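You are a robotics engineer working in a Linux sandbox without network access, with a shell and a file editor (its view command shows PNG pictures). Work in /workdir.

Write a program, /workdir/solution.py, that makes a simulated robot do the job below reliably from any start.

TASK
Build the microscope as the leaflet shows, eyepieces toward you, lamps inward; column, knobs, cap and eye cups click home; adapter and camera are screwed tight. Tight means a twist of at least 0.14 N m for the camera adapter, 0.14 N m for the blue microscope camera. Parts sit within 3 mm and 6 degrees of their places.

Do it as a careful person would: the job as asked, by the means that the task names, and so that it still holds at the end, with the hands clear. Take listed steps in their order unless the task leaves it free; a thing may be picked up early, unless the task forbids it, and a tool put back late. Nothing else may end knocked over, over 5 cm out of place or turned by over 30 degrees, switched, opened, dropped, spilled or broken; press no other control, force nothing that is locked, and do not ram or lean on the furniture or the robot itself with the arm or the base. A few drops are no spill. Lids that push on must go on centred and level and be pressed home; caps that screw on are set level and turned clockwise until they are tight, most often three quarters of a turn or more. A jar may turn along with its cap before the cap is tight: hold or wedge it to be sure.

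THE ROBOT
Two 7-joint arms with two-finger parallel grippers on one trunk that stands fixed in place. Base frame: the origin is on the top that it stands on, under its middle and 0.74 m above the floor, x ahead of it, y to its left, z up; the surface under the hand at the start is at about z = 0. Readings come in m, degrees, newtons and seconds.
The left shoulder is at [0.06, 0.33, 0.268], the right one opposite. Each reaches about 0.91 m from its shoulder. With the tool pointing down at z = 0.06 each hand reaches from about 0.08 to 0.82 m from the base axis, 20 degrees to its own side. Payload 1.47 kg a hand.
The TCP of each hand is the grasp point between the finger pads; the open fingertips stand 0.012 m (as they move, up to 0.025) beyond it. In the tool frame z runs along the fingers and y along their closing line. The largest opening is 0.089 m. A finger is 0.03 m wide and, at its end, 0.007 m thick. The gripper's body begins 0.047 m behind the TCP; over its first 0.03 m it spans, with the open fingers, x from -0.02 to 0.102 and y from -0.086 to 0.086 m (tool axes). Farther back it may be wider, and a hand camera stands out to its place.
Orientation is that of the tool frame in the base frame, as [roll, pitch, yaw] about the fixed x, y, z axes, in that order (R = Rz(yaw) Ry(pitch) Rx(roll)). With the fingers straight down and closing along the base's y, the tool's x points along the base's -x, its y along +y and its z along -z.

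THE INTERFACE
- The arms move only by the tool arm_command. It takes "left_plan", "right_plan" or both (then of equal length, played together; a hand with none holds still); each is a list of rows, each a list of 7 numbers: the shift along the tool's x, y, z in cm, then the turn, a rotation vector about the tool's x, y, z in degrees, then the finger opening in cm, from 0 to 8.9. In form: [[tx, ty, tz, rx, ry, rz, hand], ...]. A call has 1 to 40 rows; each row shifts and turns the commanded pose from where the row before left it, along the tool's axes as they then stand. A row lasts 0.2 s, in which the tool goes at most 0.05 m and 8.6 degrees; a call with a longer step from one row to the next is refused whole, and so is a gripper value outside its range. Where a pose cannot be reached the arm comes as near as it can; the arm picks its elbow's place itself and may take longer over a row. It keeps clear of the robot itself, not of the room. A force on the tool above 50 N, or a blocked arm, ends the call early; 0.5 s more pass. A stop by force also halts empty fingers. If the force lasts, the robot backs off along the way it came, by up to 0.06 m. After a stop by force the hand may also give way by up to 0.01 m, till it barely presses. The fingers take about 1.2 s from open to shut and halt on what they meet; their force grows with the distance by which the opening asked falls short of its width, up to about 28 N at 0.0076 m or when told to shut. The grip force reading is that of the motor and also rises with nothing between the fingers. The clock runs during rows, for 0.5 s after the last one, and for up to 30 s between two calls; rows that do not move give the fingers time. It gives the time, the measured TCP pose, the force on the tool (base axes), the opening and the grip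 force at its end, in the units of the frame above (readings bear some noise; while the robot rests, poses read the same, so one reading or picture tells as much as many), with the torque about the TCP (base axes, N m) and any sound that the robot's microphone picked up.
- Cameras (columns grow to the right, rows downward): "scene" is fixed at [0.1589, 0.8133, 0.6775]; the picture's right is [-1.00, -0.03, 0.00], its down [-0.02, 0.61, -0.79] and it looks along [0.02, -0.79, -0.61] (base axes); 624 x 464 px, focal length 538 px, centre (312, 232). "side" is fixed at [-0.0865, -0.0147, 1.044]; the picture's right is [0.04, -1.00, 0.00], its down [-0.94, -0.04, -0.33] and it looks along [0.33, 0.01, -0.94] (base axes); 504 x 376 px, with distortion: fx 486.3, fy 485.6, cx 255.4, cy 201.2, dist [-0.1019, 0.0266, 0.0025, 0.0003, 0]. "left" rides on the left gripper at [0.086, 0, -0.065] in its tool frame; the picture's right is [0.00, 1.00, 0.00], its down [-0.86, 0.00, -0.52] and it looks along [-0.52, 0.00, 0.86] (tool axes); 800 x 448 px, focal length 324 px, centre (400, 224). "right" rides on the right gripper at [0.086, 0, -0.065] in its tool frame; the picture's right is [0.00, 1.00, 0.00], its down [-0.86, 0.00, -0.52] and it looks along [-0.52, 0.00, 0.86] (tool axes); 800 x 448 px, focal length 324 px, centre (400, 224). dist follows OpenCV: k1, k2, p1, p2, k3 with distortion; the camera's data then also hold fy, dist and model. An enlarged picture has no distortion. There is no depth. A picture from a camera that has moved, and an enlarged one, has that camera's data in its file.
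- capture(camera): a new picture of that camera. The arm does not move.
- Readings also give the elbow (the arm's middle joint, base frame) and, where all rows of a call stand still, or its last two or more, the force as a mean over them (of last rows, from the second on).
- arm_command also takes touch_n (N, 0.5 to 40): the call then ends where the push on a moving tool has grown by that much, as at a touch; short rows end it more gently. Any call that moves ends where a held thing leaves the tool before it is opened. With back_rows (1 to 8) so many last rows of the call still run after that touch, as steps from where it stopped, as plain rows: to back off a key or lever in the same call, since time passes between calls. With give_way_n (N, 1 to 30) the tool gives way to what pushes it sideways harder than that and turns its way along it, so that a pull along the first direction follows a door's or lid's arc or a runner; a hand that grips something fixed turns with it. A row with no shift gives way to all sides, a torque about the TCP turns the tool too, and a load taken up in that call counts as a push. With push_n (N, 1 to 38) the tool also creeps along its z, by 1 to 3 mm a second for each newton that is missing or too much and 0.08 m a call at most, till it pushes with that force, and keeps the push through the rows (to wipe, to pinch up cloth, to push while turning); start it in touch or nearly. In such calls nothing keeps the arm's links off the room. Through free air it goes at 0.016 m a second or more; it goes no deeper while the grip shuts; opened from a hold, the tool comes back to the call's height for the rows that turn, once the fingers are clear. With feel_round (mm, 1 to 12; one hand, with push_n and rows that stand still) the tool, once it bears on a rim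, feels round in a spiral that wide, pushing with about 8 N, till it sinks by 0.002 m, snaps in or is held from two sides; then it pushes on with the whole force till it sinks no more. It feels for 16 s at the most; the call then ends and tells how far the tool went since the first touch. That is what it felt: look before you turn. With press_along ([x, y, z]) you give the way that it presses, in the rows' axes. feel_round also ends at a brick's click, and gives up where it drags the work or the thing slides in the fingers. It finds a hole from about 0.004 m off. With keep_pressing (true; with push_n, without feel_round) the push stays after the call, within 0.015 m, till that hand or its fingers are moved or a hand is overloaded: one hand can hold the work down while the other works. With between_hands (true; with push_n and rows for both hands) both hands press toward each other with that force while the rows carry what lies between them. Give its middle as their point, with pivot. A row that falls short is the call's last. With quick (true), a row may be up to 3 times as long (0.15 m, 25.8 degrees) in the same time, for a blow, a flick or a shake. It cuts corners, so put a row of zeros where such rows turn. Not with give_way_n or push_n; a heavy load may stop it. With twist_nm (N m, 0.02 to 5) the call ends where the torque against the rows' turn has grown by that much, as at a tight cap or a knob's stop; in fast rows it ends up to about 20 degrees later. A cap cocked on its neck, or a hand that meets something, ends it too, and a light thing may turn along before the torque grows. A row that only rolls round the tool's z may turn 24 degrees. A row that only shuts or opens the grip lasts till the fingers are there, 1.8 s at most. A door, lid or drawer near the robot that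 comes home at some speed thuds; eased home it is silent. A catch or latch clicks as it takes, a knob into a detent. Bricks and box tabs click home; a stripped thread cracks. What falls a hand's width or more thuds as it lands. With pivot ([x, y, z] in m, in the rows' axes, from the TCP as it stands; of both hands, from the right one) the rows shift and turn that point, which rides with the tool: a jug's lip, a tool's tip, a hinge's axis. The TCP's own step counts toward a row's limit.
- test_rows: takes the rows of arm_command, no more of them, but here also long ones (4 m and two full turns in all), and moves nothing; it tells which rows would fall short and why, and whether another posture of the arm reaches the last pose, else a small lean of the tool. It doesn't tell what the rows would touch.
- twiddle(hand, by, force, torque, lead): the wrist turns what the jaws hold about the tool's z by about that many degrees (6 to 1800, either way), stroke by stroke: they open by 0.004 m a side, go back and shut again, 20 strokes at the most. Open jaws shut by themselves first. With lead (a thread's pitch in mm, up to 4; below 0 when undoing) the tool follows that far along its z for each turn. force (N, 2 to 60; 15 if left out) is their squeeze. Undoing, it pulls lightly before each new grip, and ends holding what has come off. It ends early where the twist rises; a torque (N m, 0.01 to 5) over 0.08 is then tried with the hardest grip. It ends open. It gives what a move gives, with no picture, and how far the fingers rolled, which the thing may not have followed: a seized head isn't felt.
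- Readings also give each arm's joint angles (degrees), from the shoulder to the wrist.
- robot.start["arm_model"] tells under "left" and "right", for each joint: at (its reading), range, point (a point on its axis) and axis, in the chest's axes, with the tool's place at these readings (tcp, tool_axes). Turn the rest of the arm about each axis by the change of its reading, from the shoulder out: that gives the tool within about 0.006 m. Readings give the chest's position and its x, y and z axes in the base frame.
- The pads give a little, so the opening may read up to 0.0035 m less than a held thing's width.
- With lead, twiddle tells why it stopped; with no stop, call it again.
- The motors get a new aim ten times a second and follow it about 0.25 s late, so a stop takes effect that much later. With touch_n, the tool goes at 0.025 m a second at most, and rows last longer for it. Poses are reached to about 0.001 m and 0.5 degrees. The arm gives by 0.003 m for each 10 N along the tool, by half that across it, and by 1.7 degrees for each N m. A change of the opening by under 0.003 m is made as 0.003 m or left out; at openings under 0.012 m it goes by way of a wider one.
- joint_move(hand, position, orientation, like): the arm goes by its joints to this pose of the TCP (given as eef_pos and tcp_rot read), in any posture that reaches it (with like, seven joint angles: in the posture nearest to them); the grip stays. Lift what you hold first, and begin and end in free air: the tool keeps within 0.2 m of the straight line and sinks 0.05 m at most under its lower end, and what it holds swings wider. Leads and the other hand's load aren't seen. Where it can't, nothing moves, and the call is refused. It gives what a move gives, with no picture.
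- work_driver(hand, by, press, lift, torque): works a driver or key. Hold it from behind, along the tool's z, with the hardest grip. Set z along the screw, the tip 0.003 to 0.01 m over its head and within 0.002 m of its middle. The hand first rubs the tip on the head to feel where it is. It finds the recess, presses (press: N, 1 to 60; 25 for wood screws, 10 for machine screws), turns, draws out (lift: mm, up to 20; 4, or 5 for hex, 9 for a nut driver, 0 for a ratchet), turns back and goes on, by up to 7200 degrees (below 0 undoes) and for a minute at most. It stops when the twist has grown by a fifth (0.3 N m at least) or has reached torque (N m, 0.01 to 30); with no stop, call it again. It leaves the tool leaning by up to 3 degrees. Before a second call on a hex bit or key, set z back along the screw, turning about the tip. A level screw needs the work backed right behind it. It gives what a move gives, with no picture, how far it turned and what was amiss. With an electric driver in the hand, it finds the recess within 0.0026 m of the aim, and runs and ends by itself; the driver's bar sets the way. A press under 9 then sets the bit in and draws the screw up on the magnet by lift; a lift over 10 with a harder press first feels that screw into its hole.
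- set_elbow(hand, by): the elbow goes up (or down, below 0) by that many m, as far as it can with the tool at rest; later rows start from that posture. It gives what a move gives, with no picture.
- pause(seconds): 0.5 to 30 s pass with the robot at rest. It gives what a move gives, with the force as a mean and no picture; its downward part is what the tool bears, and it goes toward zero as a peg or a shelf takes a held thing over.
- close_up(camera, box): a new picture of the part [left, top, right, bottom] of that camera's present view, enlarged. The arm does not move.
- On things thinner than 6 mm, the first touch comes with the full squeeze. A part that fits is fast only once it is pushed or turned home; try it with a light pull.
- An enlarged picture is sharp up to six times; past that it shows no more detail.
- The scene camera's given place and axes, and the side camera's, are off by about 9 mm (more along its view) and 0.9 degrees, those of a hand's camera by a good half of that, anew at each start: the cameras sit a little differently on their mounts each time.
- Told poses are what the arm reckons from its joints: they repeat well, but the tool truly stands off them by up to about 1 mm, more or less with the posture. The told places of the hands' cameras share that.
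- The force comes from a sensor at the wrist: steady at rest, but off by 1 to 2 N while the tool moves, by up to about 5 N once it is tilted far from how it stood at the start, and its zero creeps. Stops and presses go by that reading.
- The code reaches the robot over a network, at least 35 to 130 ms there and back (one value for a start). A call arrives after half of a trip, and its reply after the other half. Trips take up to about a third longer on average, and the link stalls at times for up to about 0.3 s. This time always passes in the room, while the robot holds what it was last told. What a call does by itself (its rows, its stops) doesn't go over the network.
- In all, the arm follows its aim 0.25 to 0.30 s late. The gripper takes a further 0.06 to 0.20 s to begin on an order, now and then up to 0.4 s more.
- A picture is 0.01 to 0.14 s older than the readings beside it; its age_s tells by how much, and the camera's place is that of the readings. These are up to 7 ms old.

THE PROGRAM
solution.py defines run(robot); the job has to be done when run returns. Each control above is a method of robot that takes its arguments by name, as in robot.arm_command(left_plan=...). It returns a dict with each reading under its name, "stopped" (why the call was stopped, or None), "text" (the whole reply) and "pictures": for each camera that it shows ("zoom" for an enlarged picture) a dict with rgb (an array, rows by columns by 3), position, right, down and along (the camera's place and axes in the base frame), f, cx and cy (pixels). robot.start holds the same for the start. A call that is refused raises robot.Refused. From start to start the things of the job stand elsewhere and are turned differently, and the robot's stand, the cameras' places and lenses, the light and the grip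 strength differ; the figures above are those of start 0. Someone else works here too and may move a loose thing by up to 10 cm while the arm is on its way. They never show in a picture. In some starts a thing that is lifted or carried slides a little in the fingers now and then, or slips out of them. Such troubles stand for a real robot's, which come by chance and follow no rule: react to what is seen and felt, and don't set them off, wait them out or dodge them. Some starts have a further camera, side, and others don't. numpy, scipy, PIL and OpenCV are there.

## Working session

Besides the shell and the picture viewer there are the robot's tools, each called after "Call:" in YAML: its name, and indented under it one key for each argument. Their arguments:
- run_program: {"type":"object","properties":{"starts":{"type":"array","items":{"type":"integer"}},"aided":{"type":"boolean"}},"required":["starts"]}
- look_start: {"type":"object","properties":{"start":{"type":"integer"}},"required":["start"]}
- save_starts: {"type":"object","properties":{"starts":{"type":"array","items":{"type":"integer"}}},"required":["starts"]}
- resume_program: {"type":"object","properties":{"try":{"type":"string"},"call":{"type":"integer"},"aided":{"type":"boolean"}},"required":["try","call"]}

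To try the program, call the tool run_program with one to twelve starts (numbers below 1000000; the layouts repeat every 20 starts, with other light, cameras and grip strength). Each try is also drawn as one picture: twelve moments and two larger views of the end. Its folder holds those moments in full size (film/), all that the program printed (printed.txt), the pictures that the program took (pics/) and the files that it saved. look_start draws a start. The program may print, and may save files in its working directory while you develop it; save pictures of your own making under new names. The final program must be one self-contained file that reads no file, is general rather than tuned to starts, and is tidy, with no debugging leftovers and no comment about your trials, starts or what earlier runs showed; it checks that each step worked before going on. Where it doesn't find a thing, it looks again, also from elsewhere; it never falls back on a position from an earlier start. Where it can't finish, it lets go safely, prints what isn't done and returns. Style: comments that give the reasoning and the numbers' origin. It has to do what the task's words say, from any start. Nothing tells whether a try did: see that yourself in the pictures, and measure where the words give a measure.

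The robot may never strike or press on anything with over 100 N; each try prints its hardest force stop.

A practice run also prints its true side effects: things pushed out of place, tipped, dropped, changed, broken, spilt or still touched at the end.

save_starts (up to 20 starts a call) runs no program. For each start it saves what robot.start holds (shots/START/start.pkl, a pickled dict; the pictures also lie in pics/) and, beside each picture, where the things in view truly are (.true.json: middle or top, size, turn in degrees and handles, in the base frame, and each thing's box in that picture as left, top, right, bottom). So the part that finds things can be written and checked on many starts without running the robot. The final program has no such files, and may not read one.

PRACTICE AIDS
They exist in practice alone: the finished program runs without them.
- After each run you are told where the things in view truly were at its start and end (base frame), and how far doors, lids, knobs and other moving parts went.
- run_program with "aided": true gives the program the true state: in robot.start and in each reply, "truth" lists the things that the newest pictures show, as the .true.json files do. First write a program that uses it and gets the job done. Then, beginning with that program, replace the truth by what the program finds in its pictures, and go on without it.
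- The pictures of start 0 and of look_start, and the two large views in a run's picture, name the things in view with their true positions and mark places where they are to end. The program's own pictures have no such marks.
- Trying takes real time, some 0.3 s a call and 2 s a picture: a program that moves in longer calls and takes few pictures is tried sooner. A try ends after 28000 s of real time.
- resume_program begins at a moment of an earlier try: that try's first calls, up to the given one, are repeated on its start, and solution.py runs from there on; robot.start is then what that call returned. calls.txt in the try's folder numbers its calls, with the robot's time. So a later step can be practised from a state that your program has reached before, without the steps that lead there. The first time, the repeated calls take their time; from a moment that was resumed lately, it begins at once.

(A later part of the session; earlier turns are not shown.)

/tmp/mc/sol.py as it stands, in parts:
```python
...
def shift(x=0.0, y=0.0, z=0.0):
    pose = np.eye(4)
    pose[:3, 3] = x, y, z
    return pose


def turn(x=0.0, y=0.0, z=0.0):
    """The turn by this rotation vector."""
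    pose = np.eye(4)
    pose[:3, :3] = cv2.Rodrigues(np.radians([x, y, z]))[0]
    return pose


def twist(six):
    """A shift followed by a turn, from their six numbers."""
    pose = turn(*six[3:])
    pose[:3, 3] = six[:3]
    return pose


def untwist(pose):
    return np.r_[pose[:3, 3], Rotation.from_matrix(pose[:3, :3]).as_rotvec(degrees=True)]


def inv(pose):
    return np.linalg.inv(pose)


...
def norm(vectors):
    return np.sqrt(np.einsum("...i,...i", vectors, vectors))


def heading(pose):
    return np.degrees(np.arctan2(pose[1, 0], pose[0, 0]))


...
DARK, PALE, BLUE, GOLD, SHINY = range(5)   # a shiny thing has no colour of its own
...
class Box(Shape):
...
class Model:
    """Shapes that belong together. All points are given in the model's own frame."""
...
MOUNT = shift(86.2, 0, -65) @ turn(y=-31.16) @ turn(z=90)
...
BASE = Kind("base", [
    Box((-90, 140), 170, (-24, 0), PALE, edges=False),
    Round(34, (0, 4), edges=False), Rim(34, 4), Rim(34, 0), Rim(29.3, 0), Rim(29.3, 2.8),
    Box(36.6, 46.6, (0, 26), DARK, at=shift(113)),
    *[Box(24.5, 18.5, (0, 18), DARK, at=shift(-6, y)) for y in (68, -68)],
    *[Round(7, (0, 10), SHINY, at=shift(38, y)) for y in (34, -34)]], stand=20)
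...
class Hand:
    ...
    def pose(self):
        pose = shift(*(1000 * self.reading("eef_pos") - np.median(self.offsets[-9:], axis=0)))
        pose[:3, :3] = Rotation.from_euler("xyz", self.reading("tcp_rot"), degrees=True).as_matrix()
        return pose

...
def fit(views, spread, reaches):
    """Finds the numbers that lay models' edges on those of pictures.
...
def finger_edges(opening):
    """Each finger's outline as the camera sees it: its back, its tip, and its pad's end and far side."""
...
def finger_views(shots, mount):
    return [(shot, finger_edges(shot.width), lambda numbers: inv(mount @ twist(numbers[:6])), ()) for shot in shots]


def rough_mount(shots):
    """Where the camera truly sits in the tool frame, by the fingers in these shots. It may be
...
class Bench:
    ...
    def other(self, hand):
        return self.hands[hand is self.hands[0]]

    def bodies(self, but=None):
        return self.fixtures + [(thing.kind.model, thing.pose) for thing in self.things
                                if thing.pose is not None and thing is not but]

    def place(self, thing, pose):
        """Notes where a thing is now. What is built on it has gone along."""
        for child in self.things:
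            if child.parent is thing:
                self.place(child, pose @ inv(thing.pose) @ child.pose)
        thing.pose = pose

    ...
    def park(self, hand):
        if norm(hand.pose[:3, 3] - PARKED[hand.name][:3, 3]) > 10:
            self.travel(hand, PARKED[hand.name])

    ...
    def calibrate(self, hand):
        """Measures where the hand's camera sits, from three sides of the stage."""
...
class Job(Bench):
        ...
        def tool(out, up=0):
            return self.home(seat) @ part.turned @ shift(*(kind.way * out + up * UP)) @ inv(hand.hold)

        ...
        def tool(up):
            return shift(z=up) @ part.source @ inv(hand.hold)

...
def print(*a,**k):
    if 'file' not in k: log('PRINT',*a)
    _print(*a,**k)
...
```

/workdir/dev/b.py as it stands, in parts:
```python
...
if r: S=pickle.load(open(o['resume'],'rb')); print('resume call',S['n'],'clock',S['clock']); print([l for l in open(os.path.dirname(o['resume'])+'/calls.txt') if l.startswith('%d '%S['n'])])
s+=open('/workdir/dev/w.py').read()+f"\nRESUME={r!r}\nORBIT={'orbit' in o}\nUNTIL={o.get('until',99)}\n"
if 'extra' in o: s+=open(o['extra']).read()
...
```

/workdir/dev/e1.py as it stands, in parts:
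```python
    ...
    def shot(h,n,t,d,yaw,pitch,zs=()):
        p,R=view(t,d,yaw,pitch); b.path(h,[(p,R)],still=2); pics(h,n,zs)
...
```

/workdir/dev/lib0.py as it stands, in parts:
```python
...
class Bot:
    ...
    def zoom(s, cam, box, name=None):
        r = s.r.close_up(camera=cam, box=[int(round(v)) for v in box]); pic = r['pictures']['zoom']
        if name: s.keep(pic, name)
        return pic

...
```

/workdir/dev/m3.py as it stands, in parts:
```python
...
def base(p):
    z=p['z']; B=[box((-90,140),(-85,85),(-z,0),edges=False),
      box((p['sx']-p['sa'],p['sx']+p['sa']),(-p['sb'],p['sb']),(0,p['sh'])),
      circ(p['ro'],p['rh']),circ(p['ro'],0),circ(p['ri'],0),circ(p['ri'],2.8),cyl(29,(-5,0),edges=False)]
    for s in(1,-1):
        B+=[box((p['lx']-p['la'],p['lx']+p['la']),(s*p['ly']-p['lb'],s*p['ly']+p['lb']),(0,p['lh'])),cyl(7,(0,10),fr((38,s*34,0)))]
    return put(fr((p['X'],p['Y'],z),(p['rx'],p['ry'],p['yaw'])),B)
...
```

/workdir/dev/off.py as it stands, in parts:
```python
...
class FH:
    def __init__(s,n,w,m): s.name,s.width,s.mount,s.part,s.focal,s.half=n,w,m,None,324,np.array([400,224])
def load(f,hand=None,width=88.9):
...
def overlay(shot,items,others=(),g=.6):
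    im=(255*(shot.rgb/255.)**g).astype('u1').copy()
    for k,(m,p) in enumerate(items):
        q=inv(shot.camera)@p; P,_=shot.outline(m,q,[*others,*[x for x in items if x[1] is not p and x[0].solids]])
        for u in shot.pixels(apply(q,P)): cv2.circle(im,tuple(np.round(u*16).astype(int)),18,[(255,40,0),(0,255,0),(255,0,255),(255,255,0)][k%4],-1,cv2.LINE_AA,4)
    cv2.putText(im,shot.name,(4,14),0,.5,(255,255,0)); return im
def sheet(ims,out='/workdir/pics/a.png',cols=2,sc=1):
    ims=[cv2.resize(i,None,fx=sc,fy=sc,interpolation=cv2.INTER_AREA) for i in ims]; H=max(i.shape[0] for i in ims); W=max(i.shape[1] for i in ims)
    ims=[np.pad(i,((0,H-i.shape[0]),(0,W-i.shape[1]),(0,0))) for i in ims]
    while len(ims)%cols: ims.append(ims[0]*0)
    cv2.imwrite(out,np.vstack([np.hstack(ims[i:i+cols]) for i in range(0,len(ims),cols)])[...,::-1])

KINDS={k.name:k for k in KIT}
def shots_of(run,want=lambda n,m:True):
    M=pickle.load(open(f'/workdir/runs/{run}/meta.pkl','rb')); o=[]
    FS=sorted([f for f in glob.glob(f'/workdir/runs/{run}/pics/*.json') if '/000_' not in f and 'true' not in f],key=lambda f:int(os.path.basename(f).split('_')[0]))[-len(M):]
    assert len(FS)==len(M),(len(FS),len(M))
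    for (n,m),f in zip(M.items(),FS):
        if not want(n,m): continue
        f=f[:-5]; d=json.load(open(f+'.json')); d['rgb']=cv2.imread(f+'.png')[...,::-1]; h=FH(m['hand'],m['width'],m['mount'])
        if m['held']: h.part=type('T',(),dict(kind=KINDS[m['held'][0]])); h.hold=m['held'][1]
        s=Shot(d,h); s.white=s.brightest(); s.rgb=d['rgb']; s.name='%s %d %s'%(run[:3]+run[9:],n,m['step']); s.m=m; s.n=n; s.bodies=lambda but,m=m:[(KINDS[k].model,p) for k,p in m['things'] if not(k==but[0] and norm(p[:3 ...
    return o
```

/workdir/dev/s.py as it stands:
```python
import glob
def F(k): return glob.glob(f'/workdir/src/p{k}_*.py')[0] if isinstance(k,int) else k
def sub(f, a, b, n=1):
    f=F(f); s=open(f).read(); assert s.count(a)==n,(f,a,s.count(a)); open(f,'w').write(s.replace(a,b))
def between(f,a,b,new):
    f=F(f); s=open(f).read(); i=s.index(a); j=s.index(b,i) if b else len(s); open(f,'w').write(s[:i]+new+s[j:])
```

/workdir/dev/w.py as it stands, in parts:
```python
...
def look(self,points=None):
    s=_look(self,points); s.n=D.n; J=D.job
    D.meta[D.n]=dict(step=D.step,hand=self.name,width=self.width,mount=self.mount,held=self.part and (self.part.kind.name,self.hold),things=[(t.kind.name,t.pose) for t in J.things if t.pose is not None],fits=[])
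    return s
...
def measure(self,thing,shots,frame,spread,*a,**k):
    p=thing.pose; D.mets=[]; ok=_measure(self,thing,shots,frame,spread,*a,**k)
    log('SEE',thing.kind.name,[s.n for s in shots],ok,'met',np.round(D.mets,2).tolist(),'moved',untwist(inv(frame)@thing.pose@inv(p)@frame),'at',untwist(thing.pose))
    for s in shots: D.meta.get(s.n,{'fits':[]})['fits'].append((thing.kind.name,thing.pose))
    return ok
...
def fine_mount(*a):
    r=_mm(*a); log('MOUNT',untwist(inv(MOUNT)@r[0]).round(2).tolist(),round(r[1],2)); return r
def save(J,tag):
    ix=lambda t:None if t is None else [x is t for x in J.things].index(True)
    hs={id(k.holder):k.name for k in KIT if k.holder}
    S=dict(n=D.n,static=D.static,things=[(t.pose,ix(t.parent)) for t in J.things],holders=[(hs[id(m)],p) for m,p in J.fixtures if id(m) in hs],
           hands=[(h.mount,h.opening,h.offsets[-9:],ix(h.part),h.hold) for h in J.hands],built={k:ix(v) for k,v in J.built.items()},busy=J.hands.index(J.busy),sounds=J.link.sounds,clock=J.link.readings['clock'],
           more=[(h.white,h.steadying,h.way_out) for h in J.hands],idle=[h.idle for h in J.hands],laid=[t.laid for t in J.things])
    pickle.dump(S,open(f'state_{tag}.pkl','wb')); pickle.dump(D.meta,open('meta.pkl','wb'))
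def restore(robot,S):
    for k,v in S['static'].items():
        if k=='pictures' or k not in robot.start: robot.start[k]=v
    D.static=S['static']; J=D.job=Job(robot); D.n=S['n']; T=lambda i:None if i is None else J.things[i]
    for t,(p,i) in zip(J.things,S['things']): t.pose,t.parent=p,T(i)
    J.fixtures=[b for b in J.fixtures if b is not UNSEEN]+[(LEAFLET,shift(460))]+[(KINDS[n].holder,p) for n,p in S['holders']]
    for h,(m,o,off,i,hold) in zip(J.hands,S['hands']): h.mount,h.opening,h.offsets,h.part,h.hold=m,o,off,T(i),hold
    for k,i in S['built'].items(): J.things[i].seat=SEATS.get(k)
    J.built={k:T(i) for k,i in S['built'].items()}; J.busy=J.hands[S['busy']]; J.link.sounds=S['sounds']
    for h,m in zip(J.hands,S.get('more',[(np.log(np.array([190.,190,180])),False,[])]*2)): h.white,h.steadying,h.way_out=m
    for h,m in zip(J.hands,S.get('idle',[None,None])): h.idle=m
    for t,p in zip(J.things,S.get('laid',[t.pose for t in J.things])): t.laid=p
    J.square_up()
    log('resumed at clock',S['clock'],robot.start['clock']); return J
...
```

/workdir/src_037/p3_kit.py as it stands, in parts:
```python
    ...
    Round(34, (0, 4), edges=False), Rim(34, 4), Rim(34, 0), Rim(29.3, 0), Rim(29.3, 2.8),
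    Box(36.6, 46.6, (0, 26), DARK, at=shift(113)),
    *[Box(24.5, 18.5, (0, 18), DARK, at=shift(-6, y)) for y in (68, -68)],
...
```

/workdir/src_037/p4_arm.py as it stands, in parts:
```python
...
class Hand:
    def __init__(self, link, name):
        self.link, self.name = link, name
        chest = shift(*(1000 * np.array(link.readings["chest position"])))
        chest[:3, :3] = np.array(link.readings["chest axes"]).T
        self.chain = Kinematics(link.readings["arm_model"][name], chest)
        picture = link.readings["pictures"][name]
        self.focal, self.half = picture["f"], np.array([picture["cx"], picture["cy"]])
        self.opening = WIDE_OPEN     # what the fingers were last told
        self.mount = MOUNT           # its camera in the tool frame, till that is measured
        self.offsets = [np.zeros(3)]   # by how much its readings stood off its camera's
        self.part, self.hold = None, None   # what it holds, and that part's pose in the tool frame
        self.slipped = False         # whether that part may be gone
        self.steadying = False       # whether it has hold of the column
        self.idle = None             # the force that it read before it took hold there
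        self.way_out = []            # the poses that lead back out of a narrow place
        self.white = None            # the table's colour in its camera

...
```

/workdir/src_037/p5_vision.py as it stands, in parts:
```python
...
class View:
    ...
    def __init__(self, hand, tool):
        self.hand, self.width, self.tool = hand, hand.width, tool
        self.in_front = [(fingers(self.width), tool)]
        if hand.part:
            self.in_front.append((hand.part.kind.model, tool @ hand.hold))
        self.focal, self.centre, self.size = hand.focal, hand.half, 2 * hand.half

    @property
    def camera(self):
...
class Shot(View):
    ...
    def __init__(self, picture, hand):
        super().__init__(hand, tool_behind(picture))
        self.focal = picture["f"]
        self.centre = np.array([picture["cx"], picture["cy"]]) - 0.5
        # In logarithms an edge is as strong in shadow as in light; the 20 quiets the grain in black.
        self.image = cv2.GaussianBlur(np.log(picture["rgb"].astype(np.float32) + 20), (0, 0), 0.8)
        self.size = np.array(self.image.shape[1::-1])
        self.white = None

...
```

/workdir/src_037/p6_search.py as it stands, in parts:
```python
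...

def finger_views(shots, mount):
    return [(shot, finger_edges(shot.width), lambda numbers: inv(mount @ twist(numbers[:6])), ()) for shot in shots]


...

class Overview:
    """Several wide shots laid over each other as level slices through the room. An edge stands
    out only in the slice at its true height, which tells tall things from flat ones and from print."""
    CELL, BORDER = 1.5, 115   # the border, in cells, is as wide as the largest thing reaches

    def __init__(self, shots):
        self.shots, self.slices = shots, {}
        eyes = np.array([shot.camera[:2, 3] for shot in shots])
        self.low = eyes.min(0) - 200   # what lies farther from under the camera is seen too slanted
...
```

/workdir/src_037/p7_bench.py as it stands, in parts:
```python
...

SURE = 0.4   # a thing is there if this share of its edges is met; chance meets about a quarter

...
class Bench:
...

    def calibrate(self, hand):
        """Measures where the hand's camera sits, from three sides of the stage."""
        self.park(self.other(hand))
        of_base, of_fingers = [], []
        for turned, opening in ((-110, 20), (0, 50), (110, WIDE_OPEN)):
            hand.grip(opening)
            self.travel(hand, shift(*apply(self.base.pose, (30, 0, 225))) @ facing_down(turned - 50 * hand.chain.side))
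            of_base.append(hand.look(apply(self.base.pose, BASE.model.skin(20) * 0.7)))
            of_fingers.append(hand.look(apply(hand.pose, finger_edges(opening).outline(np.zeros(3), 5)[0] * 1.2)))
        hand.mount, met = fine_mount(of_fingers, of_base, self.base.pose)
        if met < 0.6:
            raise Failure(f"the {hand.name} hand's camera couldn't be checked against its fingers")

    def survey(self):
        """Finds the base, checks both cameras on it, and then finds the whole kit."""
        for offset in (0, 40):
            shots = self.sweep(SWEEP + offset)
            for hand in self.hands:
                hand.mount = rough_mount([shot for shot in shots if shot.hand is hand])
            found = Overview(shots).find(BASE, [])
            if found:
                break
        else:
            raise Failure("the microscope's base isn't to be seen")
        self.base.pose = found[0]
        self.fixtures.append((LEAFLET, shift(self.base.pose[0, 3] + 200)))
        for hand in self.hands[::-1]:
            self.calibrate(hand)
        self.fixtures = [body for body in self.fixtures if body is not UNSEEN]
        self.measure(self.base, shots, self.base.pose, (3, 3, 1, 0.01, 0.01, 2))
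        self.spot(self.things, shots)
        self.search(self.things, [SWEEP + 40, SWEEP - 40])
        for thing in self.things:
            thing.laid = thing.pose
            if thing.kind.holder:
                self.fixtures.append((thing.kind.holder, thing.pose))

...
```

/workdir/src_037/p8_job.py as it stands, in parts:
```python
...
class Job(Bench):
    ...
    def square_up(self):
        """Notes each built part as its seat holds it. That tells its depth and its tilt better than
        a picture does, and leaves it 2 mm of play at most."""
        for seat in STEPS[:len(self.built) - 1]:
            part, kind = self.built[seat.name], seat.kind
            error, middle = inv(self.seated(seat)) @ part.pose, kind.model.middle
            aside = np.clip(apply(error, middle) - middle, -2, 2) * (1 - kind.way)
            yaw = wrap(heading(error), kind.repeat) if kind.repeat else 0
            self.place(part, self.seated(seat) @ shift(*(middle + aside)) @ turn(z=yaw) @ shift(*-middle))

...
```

```bash
cd /workdir; cat > dev/t_cal4.py <<'E'
exec(open('/workdir/dev/off.py').read())
import sys
def lens(n): return twist(n[:6])@np.diag([1+n[12]/100,1+n[12]/100,1,1])
for run in sys.argv[1:]:
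    SS=shots_of(run,lambda n,m:m['step'] in('survey','column','focus arm','right clip','left clip','spacer','stage plate','column cap') and n<330)
    for hand in('left',):
        S=[s for s in SS if s.m['hand']==hand and s.m['step']=='survey' and s.n>18 and s.n<46][:6]
        W=[s for s in SS if s.m['hand']==hand and s.n<=18]
        B,F=S[0::2],S[1::2]
        mount=rough_mount(F); base=shift(260,90,24); Ms=[]
        for name,sf,sz,wide in(('as is',1e-3,2,0),('wide f z',1,.5,1)):
            bv=[(shot,BASE.model,lambda n,tool=shot.tool:inv(tool@mount@lens(n))@base@twist(n[6:12]),()) for shot in B+W*wide]
            fv=[(shot,finger_edges(shot.width),lambda n:inv(mount@lens(n)),()) for shot in F]
            n,met=fit(fv+bv,(2,2,2,1,1,1,5,5,sz,.1,.1,2,sf),(4,3,2,1,.5,.5)); Ms.append(mount@lens(n)); print(n)
        known={'column':shift(370,402,4),'focus arm':shift(403.7,314,4),'base':base}
        for s in SS:
            if s.m['hand']!=hand or s.m['step']=='survey': continue
            for kn,p in s.m['fits'][:1]:
                t=known.get(kn)
                if kn=='column' and p[1,3]<200: t=base@shift(113)
                if kn=='stage clip' and p[1,3]>300: t=shift(215,335 if p[1,3]<360 else 390,6)
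                if t is None or norm(t[:3,3]-p[:3,3])>8: continue
                o=[]
                for M in Ms:
                    for sz in(.05,3):
                        m,mt=fit([(s,KINDS[kn].model,lambda m:inv(s.tool@M)@t@shift(*m),s.bodies((kn,p)))],(3,3,sz),(3,2,1,.5,.5)); o.append('%-19s %.2f'%(m.round(1),mt))
                print(s.n,'%-10s'%kn,*o,sep=' | ')
E
python3 dev/t_cal4.py 037_start2 037_start1 2>&1 | cut -c1-200
```

```text
[-0.37  1.5  -0.5   0.76  0.16 -0.02  0.09  0.19 -1.82  0.02 -0.03  0.15  0.  ]
[-0.09  0.77  1.46  0.41  0.08  0.12  0.09  0.3   0.1   0.02 -0.08 -0.01  1.54]
53 | base       | [-0.8 -0.1 -0. ]    0.71 | [-1.3  0.1 -1.4]    0.89 | [-1.  -0.2 -0. ]    0.86 | [-1.3  0.  -0.9]    0.91
56 | base       | [-1.1  0.3 -0. ]    0.63 | [-1.8  0.9 -1.2]    0.94 | [-1.2  0.3 -0. ]    0.61 | [-1.9  0.9 -1.4]    0.95
66 | base       | [-1.1  0.1 -0. ]    0.80 | [-1.7  0.3 -1.4]    0.94 | [-1.3  0.1 -0. ]    0.89 | [-1.7  0.3 -0.9]    0.95
70 | stage clip | [ 0.1 -0.4 -0. ]    0.84 | [-2.6 -1.7 -3.1]    0.86 | [-0.1 -0.6 -0. ]    0.87 | [-2.2 -1.6 -2.4]    0.87
72 | stage clip | [-0.5 -0.5  0. ]    0.69 | [-0.2 -0.3  0.2]    0.68 | [-0.6 -0.6  0. ]    0.72 | [-0.5 -0.6  0. ]    0.71
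77 | base       | [-0.4  0.1 -0. ]    0.81 | [-1.3  0.1 -1.3]    0.96 | [-0.6 -0.  -0. ]    0.97 | [-0.8  0.  -0.4]    0.96
80 | base       | [-0.4 -0.5 -0. ]    0.54 | [-2.3 -0.2 -1.6]    0.88 | [-0.6 -0.3 -0. ]    0.73 | [-1.6 -0.2 -0.9]    0.89
115 | base       | [-0.4 -0.1 -0. ]    0.72 | [-1.6 -0.2 -1.5]    0.96 | [-0.6 -0.2 -0. ]    0.96 | [-1.1 -0.2 -0.7]    0.96
118 | stage clip | [ 0.  -0.7 -0. ]    0.87 | [-2.8 -0.7 -2.9]    0.89 | [-0.2 -0.8 -0. ]    0.87 | [-2.1 -0.8 -1.9]    0.88
120 | stage clip | [-0.5 -0.1  0. ]    0.66 | [-4.1  0.2 -1.8]    0.91 | [ 0.6 -0.2  0. ]    0.91 | [-3.8  0.2 -1.6]    0.91
125 | base       | [-0.1 -0.4 -0. ]    0.81 | [-1.1 -0.8 -1.4]    0.95 | [-0.3 -0.5 -0. ]    0.87 | [-0.9 -0.7 -0.9]    0.93
128 | base       | [ 0.3 -0.5 -0. ]    0.60 | [-1.5 -1.2 -1.4]    0.86 | [-0.2 -0.5 -0. ]    0.88 | [-0.9 -0.9 -0.7]    0.88
163 | base       | [ 0.  -0.7 -0. ]    0.74 | [-0.9 -1.  -1.1]    0.88 | [-0.2 -0.7 -0. ]    0.94 | [-0.6 -0.9 -0.5]    0.94
167 | column     | [-0.  -0.3 -0. ]    0.84 | [-0.5 -0.2 -1.3]    0.91 | [ 0.1 -0.3 -0. ]    0.90 | [-0.5 -0.3 -0.8]    0.94
169 | column     | [ 0.3 -0.6 -0. ]    0.64 | [-1.6 -0.1 -1.6]    0.79 | [ 0.8 -0.7  0. ]    0.58 | [-1.5 -0.2 -1.9]    0.82
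174 | base       | [ 1.1 -0.3 -0. ]    0.68 | [ 0.4 -0.  -2.6]    0.81 | [ 0.7 -0.  -0. ]    0.82 | [ 0.6  0.  -0.1]    0.82
177 | base       | [ 0.5 -0.3 -0. ]    0.71 | [-0.1 -0.5 -3.4]    0.84 | [ 0.4 -0.4 -0. ]    0.83 | [ 0.1 -0.5 -0.8]    0.85
189 | base       | [ 1. -0. -0.]       0.69 | [ 0.  -0.  -4.4]    0.92 | [ 0.7 -0.2 -0. ]    0.71 | [ 0.4 -0.1 -0.7]    0.79
200 | column     | [-0.3  0.1 -0. ]    0.92 | [-0.2  0.8 -0.8]    0.91 | [-0.4  0.4 -0. ]    0.92 | [-0.4  0.5 -0.1]    0.92
203 | column     | [-0.2  0.3 -0. ]    0.98 | [-0.2  1.6 -0.9]    0.97 | [-0.3  0.6 -0. ]    0.98 | [-0.3  1.3 -0.5]    0.98
214 | column     | [-0.1  0.7  0. ]    1.00 | [-0.1  0.7 -0. ]    1.00 | [-0.3  0.5  0. ]    0.98 | [-0.3  0.5  0. ]    0.98
218 | focus arm  | [-0.7  0.2 -0. ]    0.56 | [-0.3  0.3 -2.1]    0.81 | [-0.9  0.4 -0. ]    0.75 | [-0.2  0.3 -1.3]    0.95
220 | focus arm  | [-0.2 -0.1 -0. ]    0.50 | [ 0.3  0.1 -1.6]    0.64 | [-1.8  0.4 -0. ]    0.47 | [ 0.5  0.1 -1.8]    0.88
225 | column     | [-0.8  1.1  0. ]    0.68 | [-0.1  0.8 -1.3]    0.67 | [-0.3  0.6 -0. ]    0.70 | [-0.1  0.5 -0.4]    0.69
228 | column     | [0. 0. 0.]          0.00 | [0. 0. 0.]          0.00 | [0. 0. 0.]          0.00 | [0. 0. 0.]          0.00
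267 | column     | [-0.6  1.1 -0. ]    0.64 | [-0.1  0.8 -1. ]    0.65 | [-0.2  0.5 -0. ]    0.68 | [-0.1  0.5 -0.2]    0.68
270 | column     | [0. 0. 0.]          0.00 | [0. 0. 0.]          0.00 | [0. 0. 0.]          0.00 | [0. 0. 0.]          0.00
296 | focus arm  | [-1.4  0.7 -0. ]    0.49 | [-0.3  0.6 -2.1]    0.67 | [-1.   0.8 -0. ]    0.75 | [-0.2  0.6 -1.2]    0.87
298 | focus arm  | [-0.2  0.4 -0. ]    0.47 | [ 0.4  0.5 -1.8]    0.53 | [-1.9  0.9 -0. ]    0.32 | [ 0.6  0.5 -2. ]    0.78
303 | column     | [-0.8  1.  -0. ]    0.64 | [ 0.3  0.5 -2.1]    0.66 | [-0.3  0.5 -0. ]    0.65 | [-0.   0.3 -0.5]    0.62
306 | column     | [0. 0. 0.]          0.00 | [0. 0. 0.]          0.00 | [0. 0. 0.]          0.00 | [0. 0. 0.]          0.00
320 | column     | [-0.5  0.8 -0. ]    0.65 | [ 0.6  0.3 -2. ]    0.66 | [ 0.   0.2 -0. ]    0.67 | [ 0.1  0.2 -0.2]    0.67
323 | column     | [0. 0. 0.]          0.00 | [0. 0. 0.]          0.00 | [0. 0. 0.]          0.00 | [0. 0. 0.]          0.00
[-0.77  0.33 -0.03  0.16  0.35 -0.06  0.55  0.08 -0.86 -0.   -0.02  0.05  0.  ]
[-0.63  0.33  0.09  0.16  0.31  0.01  0.55  0.07 -0.8  -0.01  0.02 -0.01  0.07]
53 | base       | [ 0.2  0.3 -0. ]    0.88 | [ 0.1  0.4 -0.2]    0.89 | [ 0.2  0.3 -0. ]    0.89 | [ 0.1  0.3 -0.2]    0.89
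56 | base       | [0.  0.5 0. ]       0.90 | [0.1 0.4 0.1]       0.90 | [0.  0.4 0. ]       0.90 | [0.  0.4 0. ]       0.90
109 | base       | [ 0.   0.3 -0. ]    0.87 | [ 0.   0.4 -0.1]    0.88 | [ 0.   0.3 -0. ]    0.87 | [ 0.   0.3 -0.1]    0.87
112 | base       | [-0.1  0.4  0. ]    0.91 | [-0.   0.3  0.3]    0.91 | [-0.1  0.4  0. ]    0.91 | [-0.   0.3  0.2]    0.91
122 | base       | [0.  0.3 0. ]       0.92 | [0.  0.3 0. ]       0.92 | [-0.   0.2  0. ]    0.92 | [0.  0.2 0. ]       0.92
126 | stage clip | [ 0.2  0.  -0. ]    0.87 | [-0.7 -0.4 -0.9]    0.86 | [ 0.3 -0.  -0. ]    0.87 | [-0.7 -0.4 -1. ]    0.88
128 | stage clip | [-1.2 -1.   0. ]    0.76 | [-0.4 -0.3  0.4]    0.78 | [-1.2 -1.   0. ]    0.78 | [-0.4 -0.3  0.4]    0.78
134 | base       | [ 0.1  0.2 -0. ]    0.93 | [ 0.   0.3 -0.1]    0.93 | [ 0.2  0.2 -0. ]    0.93 | [ 0.1  0.2 -0.1]    0.93
137 | base       | [-0.   0.1 -0. ]    0.86 | [-0.1  0.1 -0.1]    0.87 | [ 0.   0.1 -0. ]    0.86 | [-0.1  0.1 -0.1]    0.86
151 | base       | [ 0.2  0.  -0. ]    0.90 | [ 0.   0.  -0.2]    0.90 | [ 0.2  0.  -0. ]    0.90 | [ 0.1  0.  -0.1]    0.90
154 | stage clip | [ 0.4  0.1 -0. ]    0.83 | [-0.6  0.2 -0.8]    0.83 | [ 0.4  0.1 -0. ]    0.83 | [-0.5  0.1 -0.8]    0.83
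156 | stage clip | [-0.9 -0.2 -0. ]    0.92 | [-4.1  0.1 -1.1]    1.00 | [-0.9 -0.2 -0. ]    0.92 | [-4.1  0.1 -1.1]    1.00
161 | base       | [0.2 0.2 0. ]       0.91 | [0.2 0.2 0.1]       0.92 | [0.2 0.2 0. ]       0.91 | [0.3 0.2 0.1]       0.91
164 | base       | [ 0.1 -0.1  0. ]    0.89 | [ 0.1 -0.1  0.1]    0.89 | [ 0.  -0.1  0. ]    0.89 | [ 0.  -0.1  0. ]    0.90
174 | base       | [ 0.3 -0.1 -0. ]    0.91 | [ 0.2 -0.2 -0.1]    0.91 | [ 0.3 -0.1 -0. ]    0.91 | [ 0.2 -0.2 -0.2]    0.91
178 | column     | [-0.2  0.2  0. ]    0.92 | [0.1 0.2 0.4]       0.92 | [-0.2  0.2  0. ]    0.92 | [0.1 0.2 0.4]       0.92
180 | column     | [-0.5  0.2  0. ]    0.82 | [-0.2  0.2  0.3]    0.84 | [-0.4  0.2  0. ]    0.82 | [-0.2  0.2  0.3]    0.84
185 | base       | [ 1.1  0.4 -0. ]    0.98 | [ 0.7  0.5 -1.6]    0.98 | [ 1.1  0.4 -0. ]    0.98 | [ 0.7  0.4 -1.5]    0.98
188 | base       | [ 0.4  0.4 -0. ]    0.65 | [-0.5  0.2 -2.5]    0.77 | [ 0.4  0.4 -0. ]    0.69 | [-0.5  0.2 -2.6]    0.76
200 | base       | [ 0.6  0.2 -0. ]    0.67 | [-0.5  0.3 -3.3]    0.78 | [ 0.6  0.5 -0. ]    0.65 | [-0.4  0.3 -3.2]    0.74
211 | column     | [0.5 0.5 0. ]       0.96 | [ 0.5 -0.2  0.8]    0.95 | [0.4 0.5 0. ]       0.95 | [ 0.4 -0.2  0.8]    0.96
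214 | column     | [0.6 1.3 0. ]       0.96 | [0.6 1.3 0. ]       0.96 | [0.5 1.3 0. ]       0.96 | [0.5 1.2 0. ]       0.96
225 | column     | [ 0.6 -1.  -0. ]    0.97 | [ 0.6 -1.  -0. ]    0.97 | [ 0.5 -1.  -0. ]    0.97 | [ 0.5 -1.   0. ]    0.97
229 | focus arm  | [0.1 0.1 0. ]       0.94 | [-0.   0.1  0.3]    0.91 | [0.1 0.2 0. ]       0.94 | [-0.   0.2  0.3]    0.90
231 | focus arm  | [0.4 0.2 0. ]       0.90 | [0.2 0.1 0.3]       0.84 | [0.4 0.2 0. ]       0.89 | [0.2 0.2 0.2]       0.84
236 | column     | [ 0.2  0.1 -0. ]    0.73 | [ 0.3 -0.  -0.3]    0.73 | [ 0.   0.1 -0. ]    0.73 | [ 0.2 -0.1 -0.3]    0.73
239 | column     | [0. 0. 0.]          0.00 | [0. 0. 0.]          0.00 | [0. 0. 0.]          0.00 | [0. 0. 0.]          0.00
277 | column     | [ 0.6  0.  -0. ]    0.73 | [ 0.7 -0.  -0. ]    0.73 | [ 0.5 -0.  -0. ]    0.73 | [ 0.5 -0.1 -0. ]    0.73
280 | column     | [0. 0. 0.]          0.00 | [0. 0. 0.]          0.00 | [0. 0. 0.]          0.00 | [0. 0. 0.]          0.00
290 | column     | [-3.4  0.9  0. ]    0.37 | [-3.4  0.9  0. ]    0.37 | [-3.4  0.9  0. ]    0.38 | [-3.4  0.9 -0. ]    0.38
292 | column     | [ 1.5 -0.3 -0. ]    0.72 | [ 1.5 -0.3 -0. ]    0.72 | [ 1.4 -0.3 -0. ]    0.71 | [ 1.4 -0.3 -0. ]    0.71
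```

```bash
cd /workdir; cat > dev/t_sock.py <<'E'
exec(open('/workdir/dev/off.py').read())
SOCK=Model(Box(36.6,46.6,(0,26),DARK)); ims=[]
for run in('037_start1','037_start10','037_start12','030_start3','030_start4'):
    SS=[s for s in shots_of(run,lambda n,m:m['step'] in('column',) or m['step']=='survey' and 18<n<46) if s.m['step']=='survey' or [f for f in s.m['fits'] if f[0]=='base']]
    base=shift(260,90,24); mounts={s.m['hand']:s.m['mount'] for s in shots_of(run,lambda n,m:m['step'] in('column','left lamp'))}
    C=[s for s in SS if s.m['step']=='column']
    V=[(s,SOCK,lambda n,s=s:inv(s.camera)@base@shift(113+n[0],n[1])@np.diag([1+n[2]/36.6,1+n[3]/46.6,1+n[4]/26,1]),s.bodies(('base',base))) for s in C]
    n,met=fit(V,(2,2,1,1,1),(3,2,1,.5,.5)); print(run,[s.n for s in C],n,met)
    if run=='037_start1':
        for s in C: ims.append(overlay(s,[(BASE.model,shift(260.2,90.2,24))]))
sheet(ims)
E
python3 dev/t_sock.py
```

```text
037_start1 [185, 188, 200] [ 1.18  0.21 -0.88 -0.78  1.32] 0.7529644268774703
037_start10 [126, 129, 141] [-0.42  0.57 -0.03 -0.24 -0.14] 0.8619329388560157
037_start12 [126, 129, 145] [ 1.   -0.27 -0.41 -0.38  0.78] 0.8797814207650273
030_start3 [129, 132, 147] [ 1.52  0.57 -0.13 -0.46  0.94] 0.7115789473684211
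030_start4 [140, 143, 154] [-0.52 -0.86  0.03 -0.18  0.03] 0.831041257367387
```

View /workdir/pics/a.png

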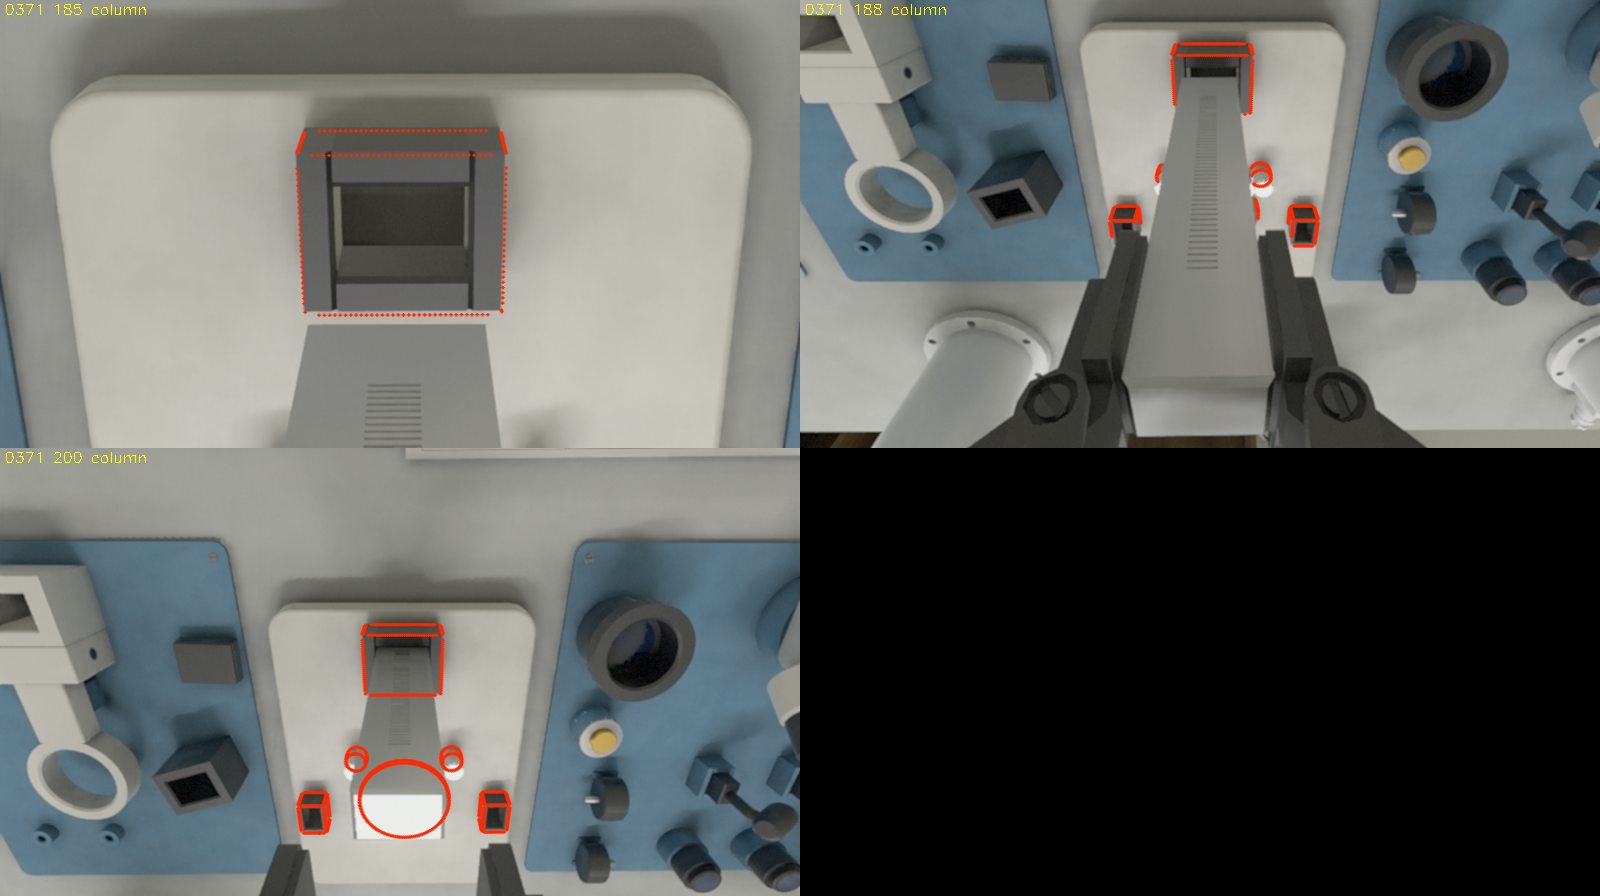

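```bash
cd /workdir; cat > dev/e2.py <<'E'
exec(open('/workdir/dev/s.py').read())
# --- lens
sub(4,'''        self.mount = MOUNT           # its camera in the tool frame, till that is measured
''','''        self.mount = MOUNT           # its camera in the tool frame, till that is measured
        self.zoom = 1.0              # the true focal length over the told one, likewise
''')
sub(5,'''        self.focal, self.centre, self.size = hand.focal, hand.half, 2 * hand.half

''','''        self.told_focal, self.centre, self.size = hand.focal, hand.half, 2 * hand.half

    @property
    def focal(self):
        return self.told_focal * self.hand.zoom

''')
sub(5,'self.focal = picture["f"]','self.told_focal = picture["f"]')
between(6,'def finger_views','class Overview','''def finger_views(shots, back):
    """Views of the fingers for a fit. back(numbers) is the tool's pose in the camera's frame."""
    return [(shot, finger_edges(shot.width), back, ()) for shot in shots]


def rough_mount(shots):
    """Where the camera truly sits in the tool frame, by the fingers in these shots. It may be
    a centimetre off its told place, so the fit starts from many guesses."""
    def fitted(guess):
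        views = finger_views(shots, lambda numbers: inv(guess @ twist(numbers)))
        numbers, met = fit(views, (5, 5, 8, 0.2, 0.2, 0.2), (5, 3, 2, 1, 1))
        return guess @ twist(numbers), met

    guesses = [MOUNT @ shift(*offset) for offset in itertools.product((-5, 0, 5), (-5, 0, 5), (-8, 0, 8))]
    return max(map(fitted, guesses), key=lambda found: found[1])[0]


def fine_mount(finger_shots, base_shots, base):
    """The same more closely: the fingers tell the camera's place, and the base, seen from all round and
    from near and far, tells which way it looks and its zoom. Gives the share of the edges met as well."""
    mount = rough_mount(finger_shots)

    def back(numbers):
        return np.diag([1 + numbers[6], 1 + numbers[6], 1, 1]) @ inv(mount @ twist(numbers[:6]))

    base_views = [(shot, BASE.model, lambda numbers, at=inv(shot.tool) @ base: back(numbers) @ at @ twist(numbers[7:]), ())
                  for shot in base_shots]
    numbers, met = fit(finger_views(finger_shots, back) + base_views,
                       (2, 2, 2, 1, 1, 1, 0.01, 5, 5, 0.5, 0.1, 0.1, 2), (4, 3, 2, 1, 0.5, 0.5))
    return mount @ twist(numbers[:6]), 1 + numbers[6], met


''')
sub(7,'''    def calibrate(self, hand):
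        """Measures where the hand's camera sits, from three sides of the stage."""
        self.park(self.other(hand))
        of_base, of_fingers = [], []''','''    def calibrate(self, hand, wide_shots):
        """Measures where the hand's camera sits, by these shots and more from three sides of the stage."""
        self.park(self.other(hand))
        of_base, of_fingers = [shot for shot in wide_shots if shot.hand is hand], []''')
sub(7,'''        hand.mount, met = fine_mount(of_fingers, of_base, self.base.pose)
        if met < 0.6:''','''        hand.mount, hand.zoom, met = fine_mount(of_fingers, of_base, self.base.pose)
        if met < 0.5:''')
sub(7,'self.calibrate(hand)','self.calibrate(hand, shots)')
sub(7,'self.measure(self.base, shots, self.base.pose, (3, 3, 1, 0.01, 0.01, 2))','self.measure(self.base, shots, self.base.pose, LEVEL)')
sub(7,'''SURE = 0.4 ''','''LEVEL = (3, 3, 0.01, 0.01, 0.01, 2)   # the spread of a thing that can only have slid on the table
SURE = 0.4 ''')
sub(3,'Box(36.6, 46.6, (0, 26), DARK','Box(36.3, 46.3, (0, 26), DARK')
sub(8,'''        a picture does, and leaves it 2 mm of play at most."""
''','''        a picture does, and leaves it 2 mm of play at most."""
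        self.place(self.base, shift(*self.base.pose[:2, 3], BASE.stand) @ turn(z=heading(self.base.pose)))
''')
# dev
sub('dev/off.py',"def __init__(s,n,w,m): s.name,","def __init__(s,n,w,m,z=1): s.zoom=z; s.name,")
sub('dev/off.py',"h=FH(m['hand'],m['width'],m['mount'])","h=FH(m['hand'],m['width'],m['mount'],m.get('zoom',1))")
sub('dev/off.py',"if '/000_' not in f and 'true' not in f]","if '/000_' not in f and 'true' not in f and 'scene' not in f]")
sub('dev/w.py',"mount=self.mount,held","mount=self.mount,zoom=self.zoom,held")
sub('dev/w.py',"round(r[1],2)); return r","round(r[1],4),round(r[2],2)); return r")
sub('dev/w.py',"idle=[h.idle for h in J.hands],","idle=[h.idle for h in J.hands],zoom=[h.zoom for h in J.hands],")
sub('dev/w.py',"    for t,p in zip(J.things,S.get('laid'","    for h,m in zip(J.hands,S.get('zoom',[1,1])): h.zoom=m\n    for t,p in zip(J.things,S.get('laid'")
E
python3 dev/e2.py; cat > dev/t_cal5.py <<'E'
exec(open('/workdir/dev/off.py').read())
import sys
for run in sys.argv[1:]:
    SS=shots_of(run,lambda n,m:m['step']=='survey')
    for hand in('right','left'):
        S=[s for s in SS if s.m['hand']==hand and s.n>18 and s.n<46][:6]; W=[s for s in SS if s.m['hand']==hand and s.n<=18]
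        base=[p for k,p in S[0].m['things'] if k=='base'][0]; t=time.time()
        m,z,met=fine_mount(S[1::2],W+S[0::2],base); print(run,hand,untwist(base)[[0,1,2,5]],untwist(inv(MOUNT)@m),round(z,4),round(met,2),'%.1fs'%(time.time()-t))
E
python3 dev/t_cal5.py 037_start2 037_start1 037_start12 037_start10 030_start3 030_start4 030_start1 030_start7
```

```text
037_start2 right [259.67  88.99  24.     0.  ] [-0.12 -3.32 -0.35 -0.11 -0.16 -0.05] 0.9957 0.78 1.8s
037_start2 left [259.67  88.99  24.     0.  ] [  1.94   5.57 -10.69   0.57   0.24   0.25] 0.9849 0.77 1.8s
037_start1 right [258.86  88.79  24.     0.27] [ 0.62  4.86 -0.04 -0.31  0.39 -0.53] 1.0028 0.83 1.3s
037_start1 left [258.86  88.79  24.     0.27] [ 3.95 -0.5  -0.83  0.34  0.51  0.23] 0.9991 0.75 0.9s
037_start12 right [260.89  90.6   24.    -0.05] [ 2.59 -1.28 10.41  0.09  0.03 -0.08] 0.9971 0.85 0.9s
037_start12 left [260.89  90.6   24.    -0.05] [ 2.86  3.36  4.49 -0.04 -0.17 -0.16] 1.0017 0.84 0.9s
037_start10 right [259.54  90.36  24.    -0.08] [ 4.86 -1.55 -0.85  0.37  0.02  0.27] 0.9956 0.81 1.0s
037_start10 left [259.54  90.36  24.    -0.08] [-6.3  -1.59  1.97  0.54 -0.07 -0.22] 0.9994 0.85 1.1s
030_start3 right [262.41  90.36  24.    -0.07] [ 0.06  0.28  5.01  0.16 -0.39  0.03] 0.9979 0.86 1.1s
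030_start3 left [262.41  90.36  24.    -0.07] [ 0.74 -0.37  8.8   0.2  -0.1   0.31] 0.9985 0.86 0.9s
030_start4 right [258.63  88.68  24.    -0.01] [ 3.9  -2.85  2.19  0.17 -0.6  -0.03] 0.9929 0.88 1.0s
030_start4 left [258.63  88.68  24.    -0.01] [ 1.71  0.53  5.39  0.37  0.16 -0.06] 1.0006 0.86 1.1s
030_start1 right [258.97  88.58  24.     0.25] [ 0.6   4.89  0.31 -0.3   0.42 -0.47] 0.9992 0.74 1.0s
030_start1 left [258.97  88.58  24.     0.25] [ 3.83 -0.43 -1.21  0.38  0.53  0.13] 1.0018 0.73 1.0s
030_start7 right [260.22  92.44  24.    -0.2 ] [-4.47  6.67  3.28  0.42 -0.16 -0.11] 0.9988 0.86 1.8s
030_start7 left [260.22  92.44  24.    -0.2 ] [-0.89  1.89  1.   -0.16 -0.32 -0.19] 0.9959 0.85 1.8s
```

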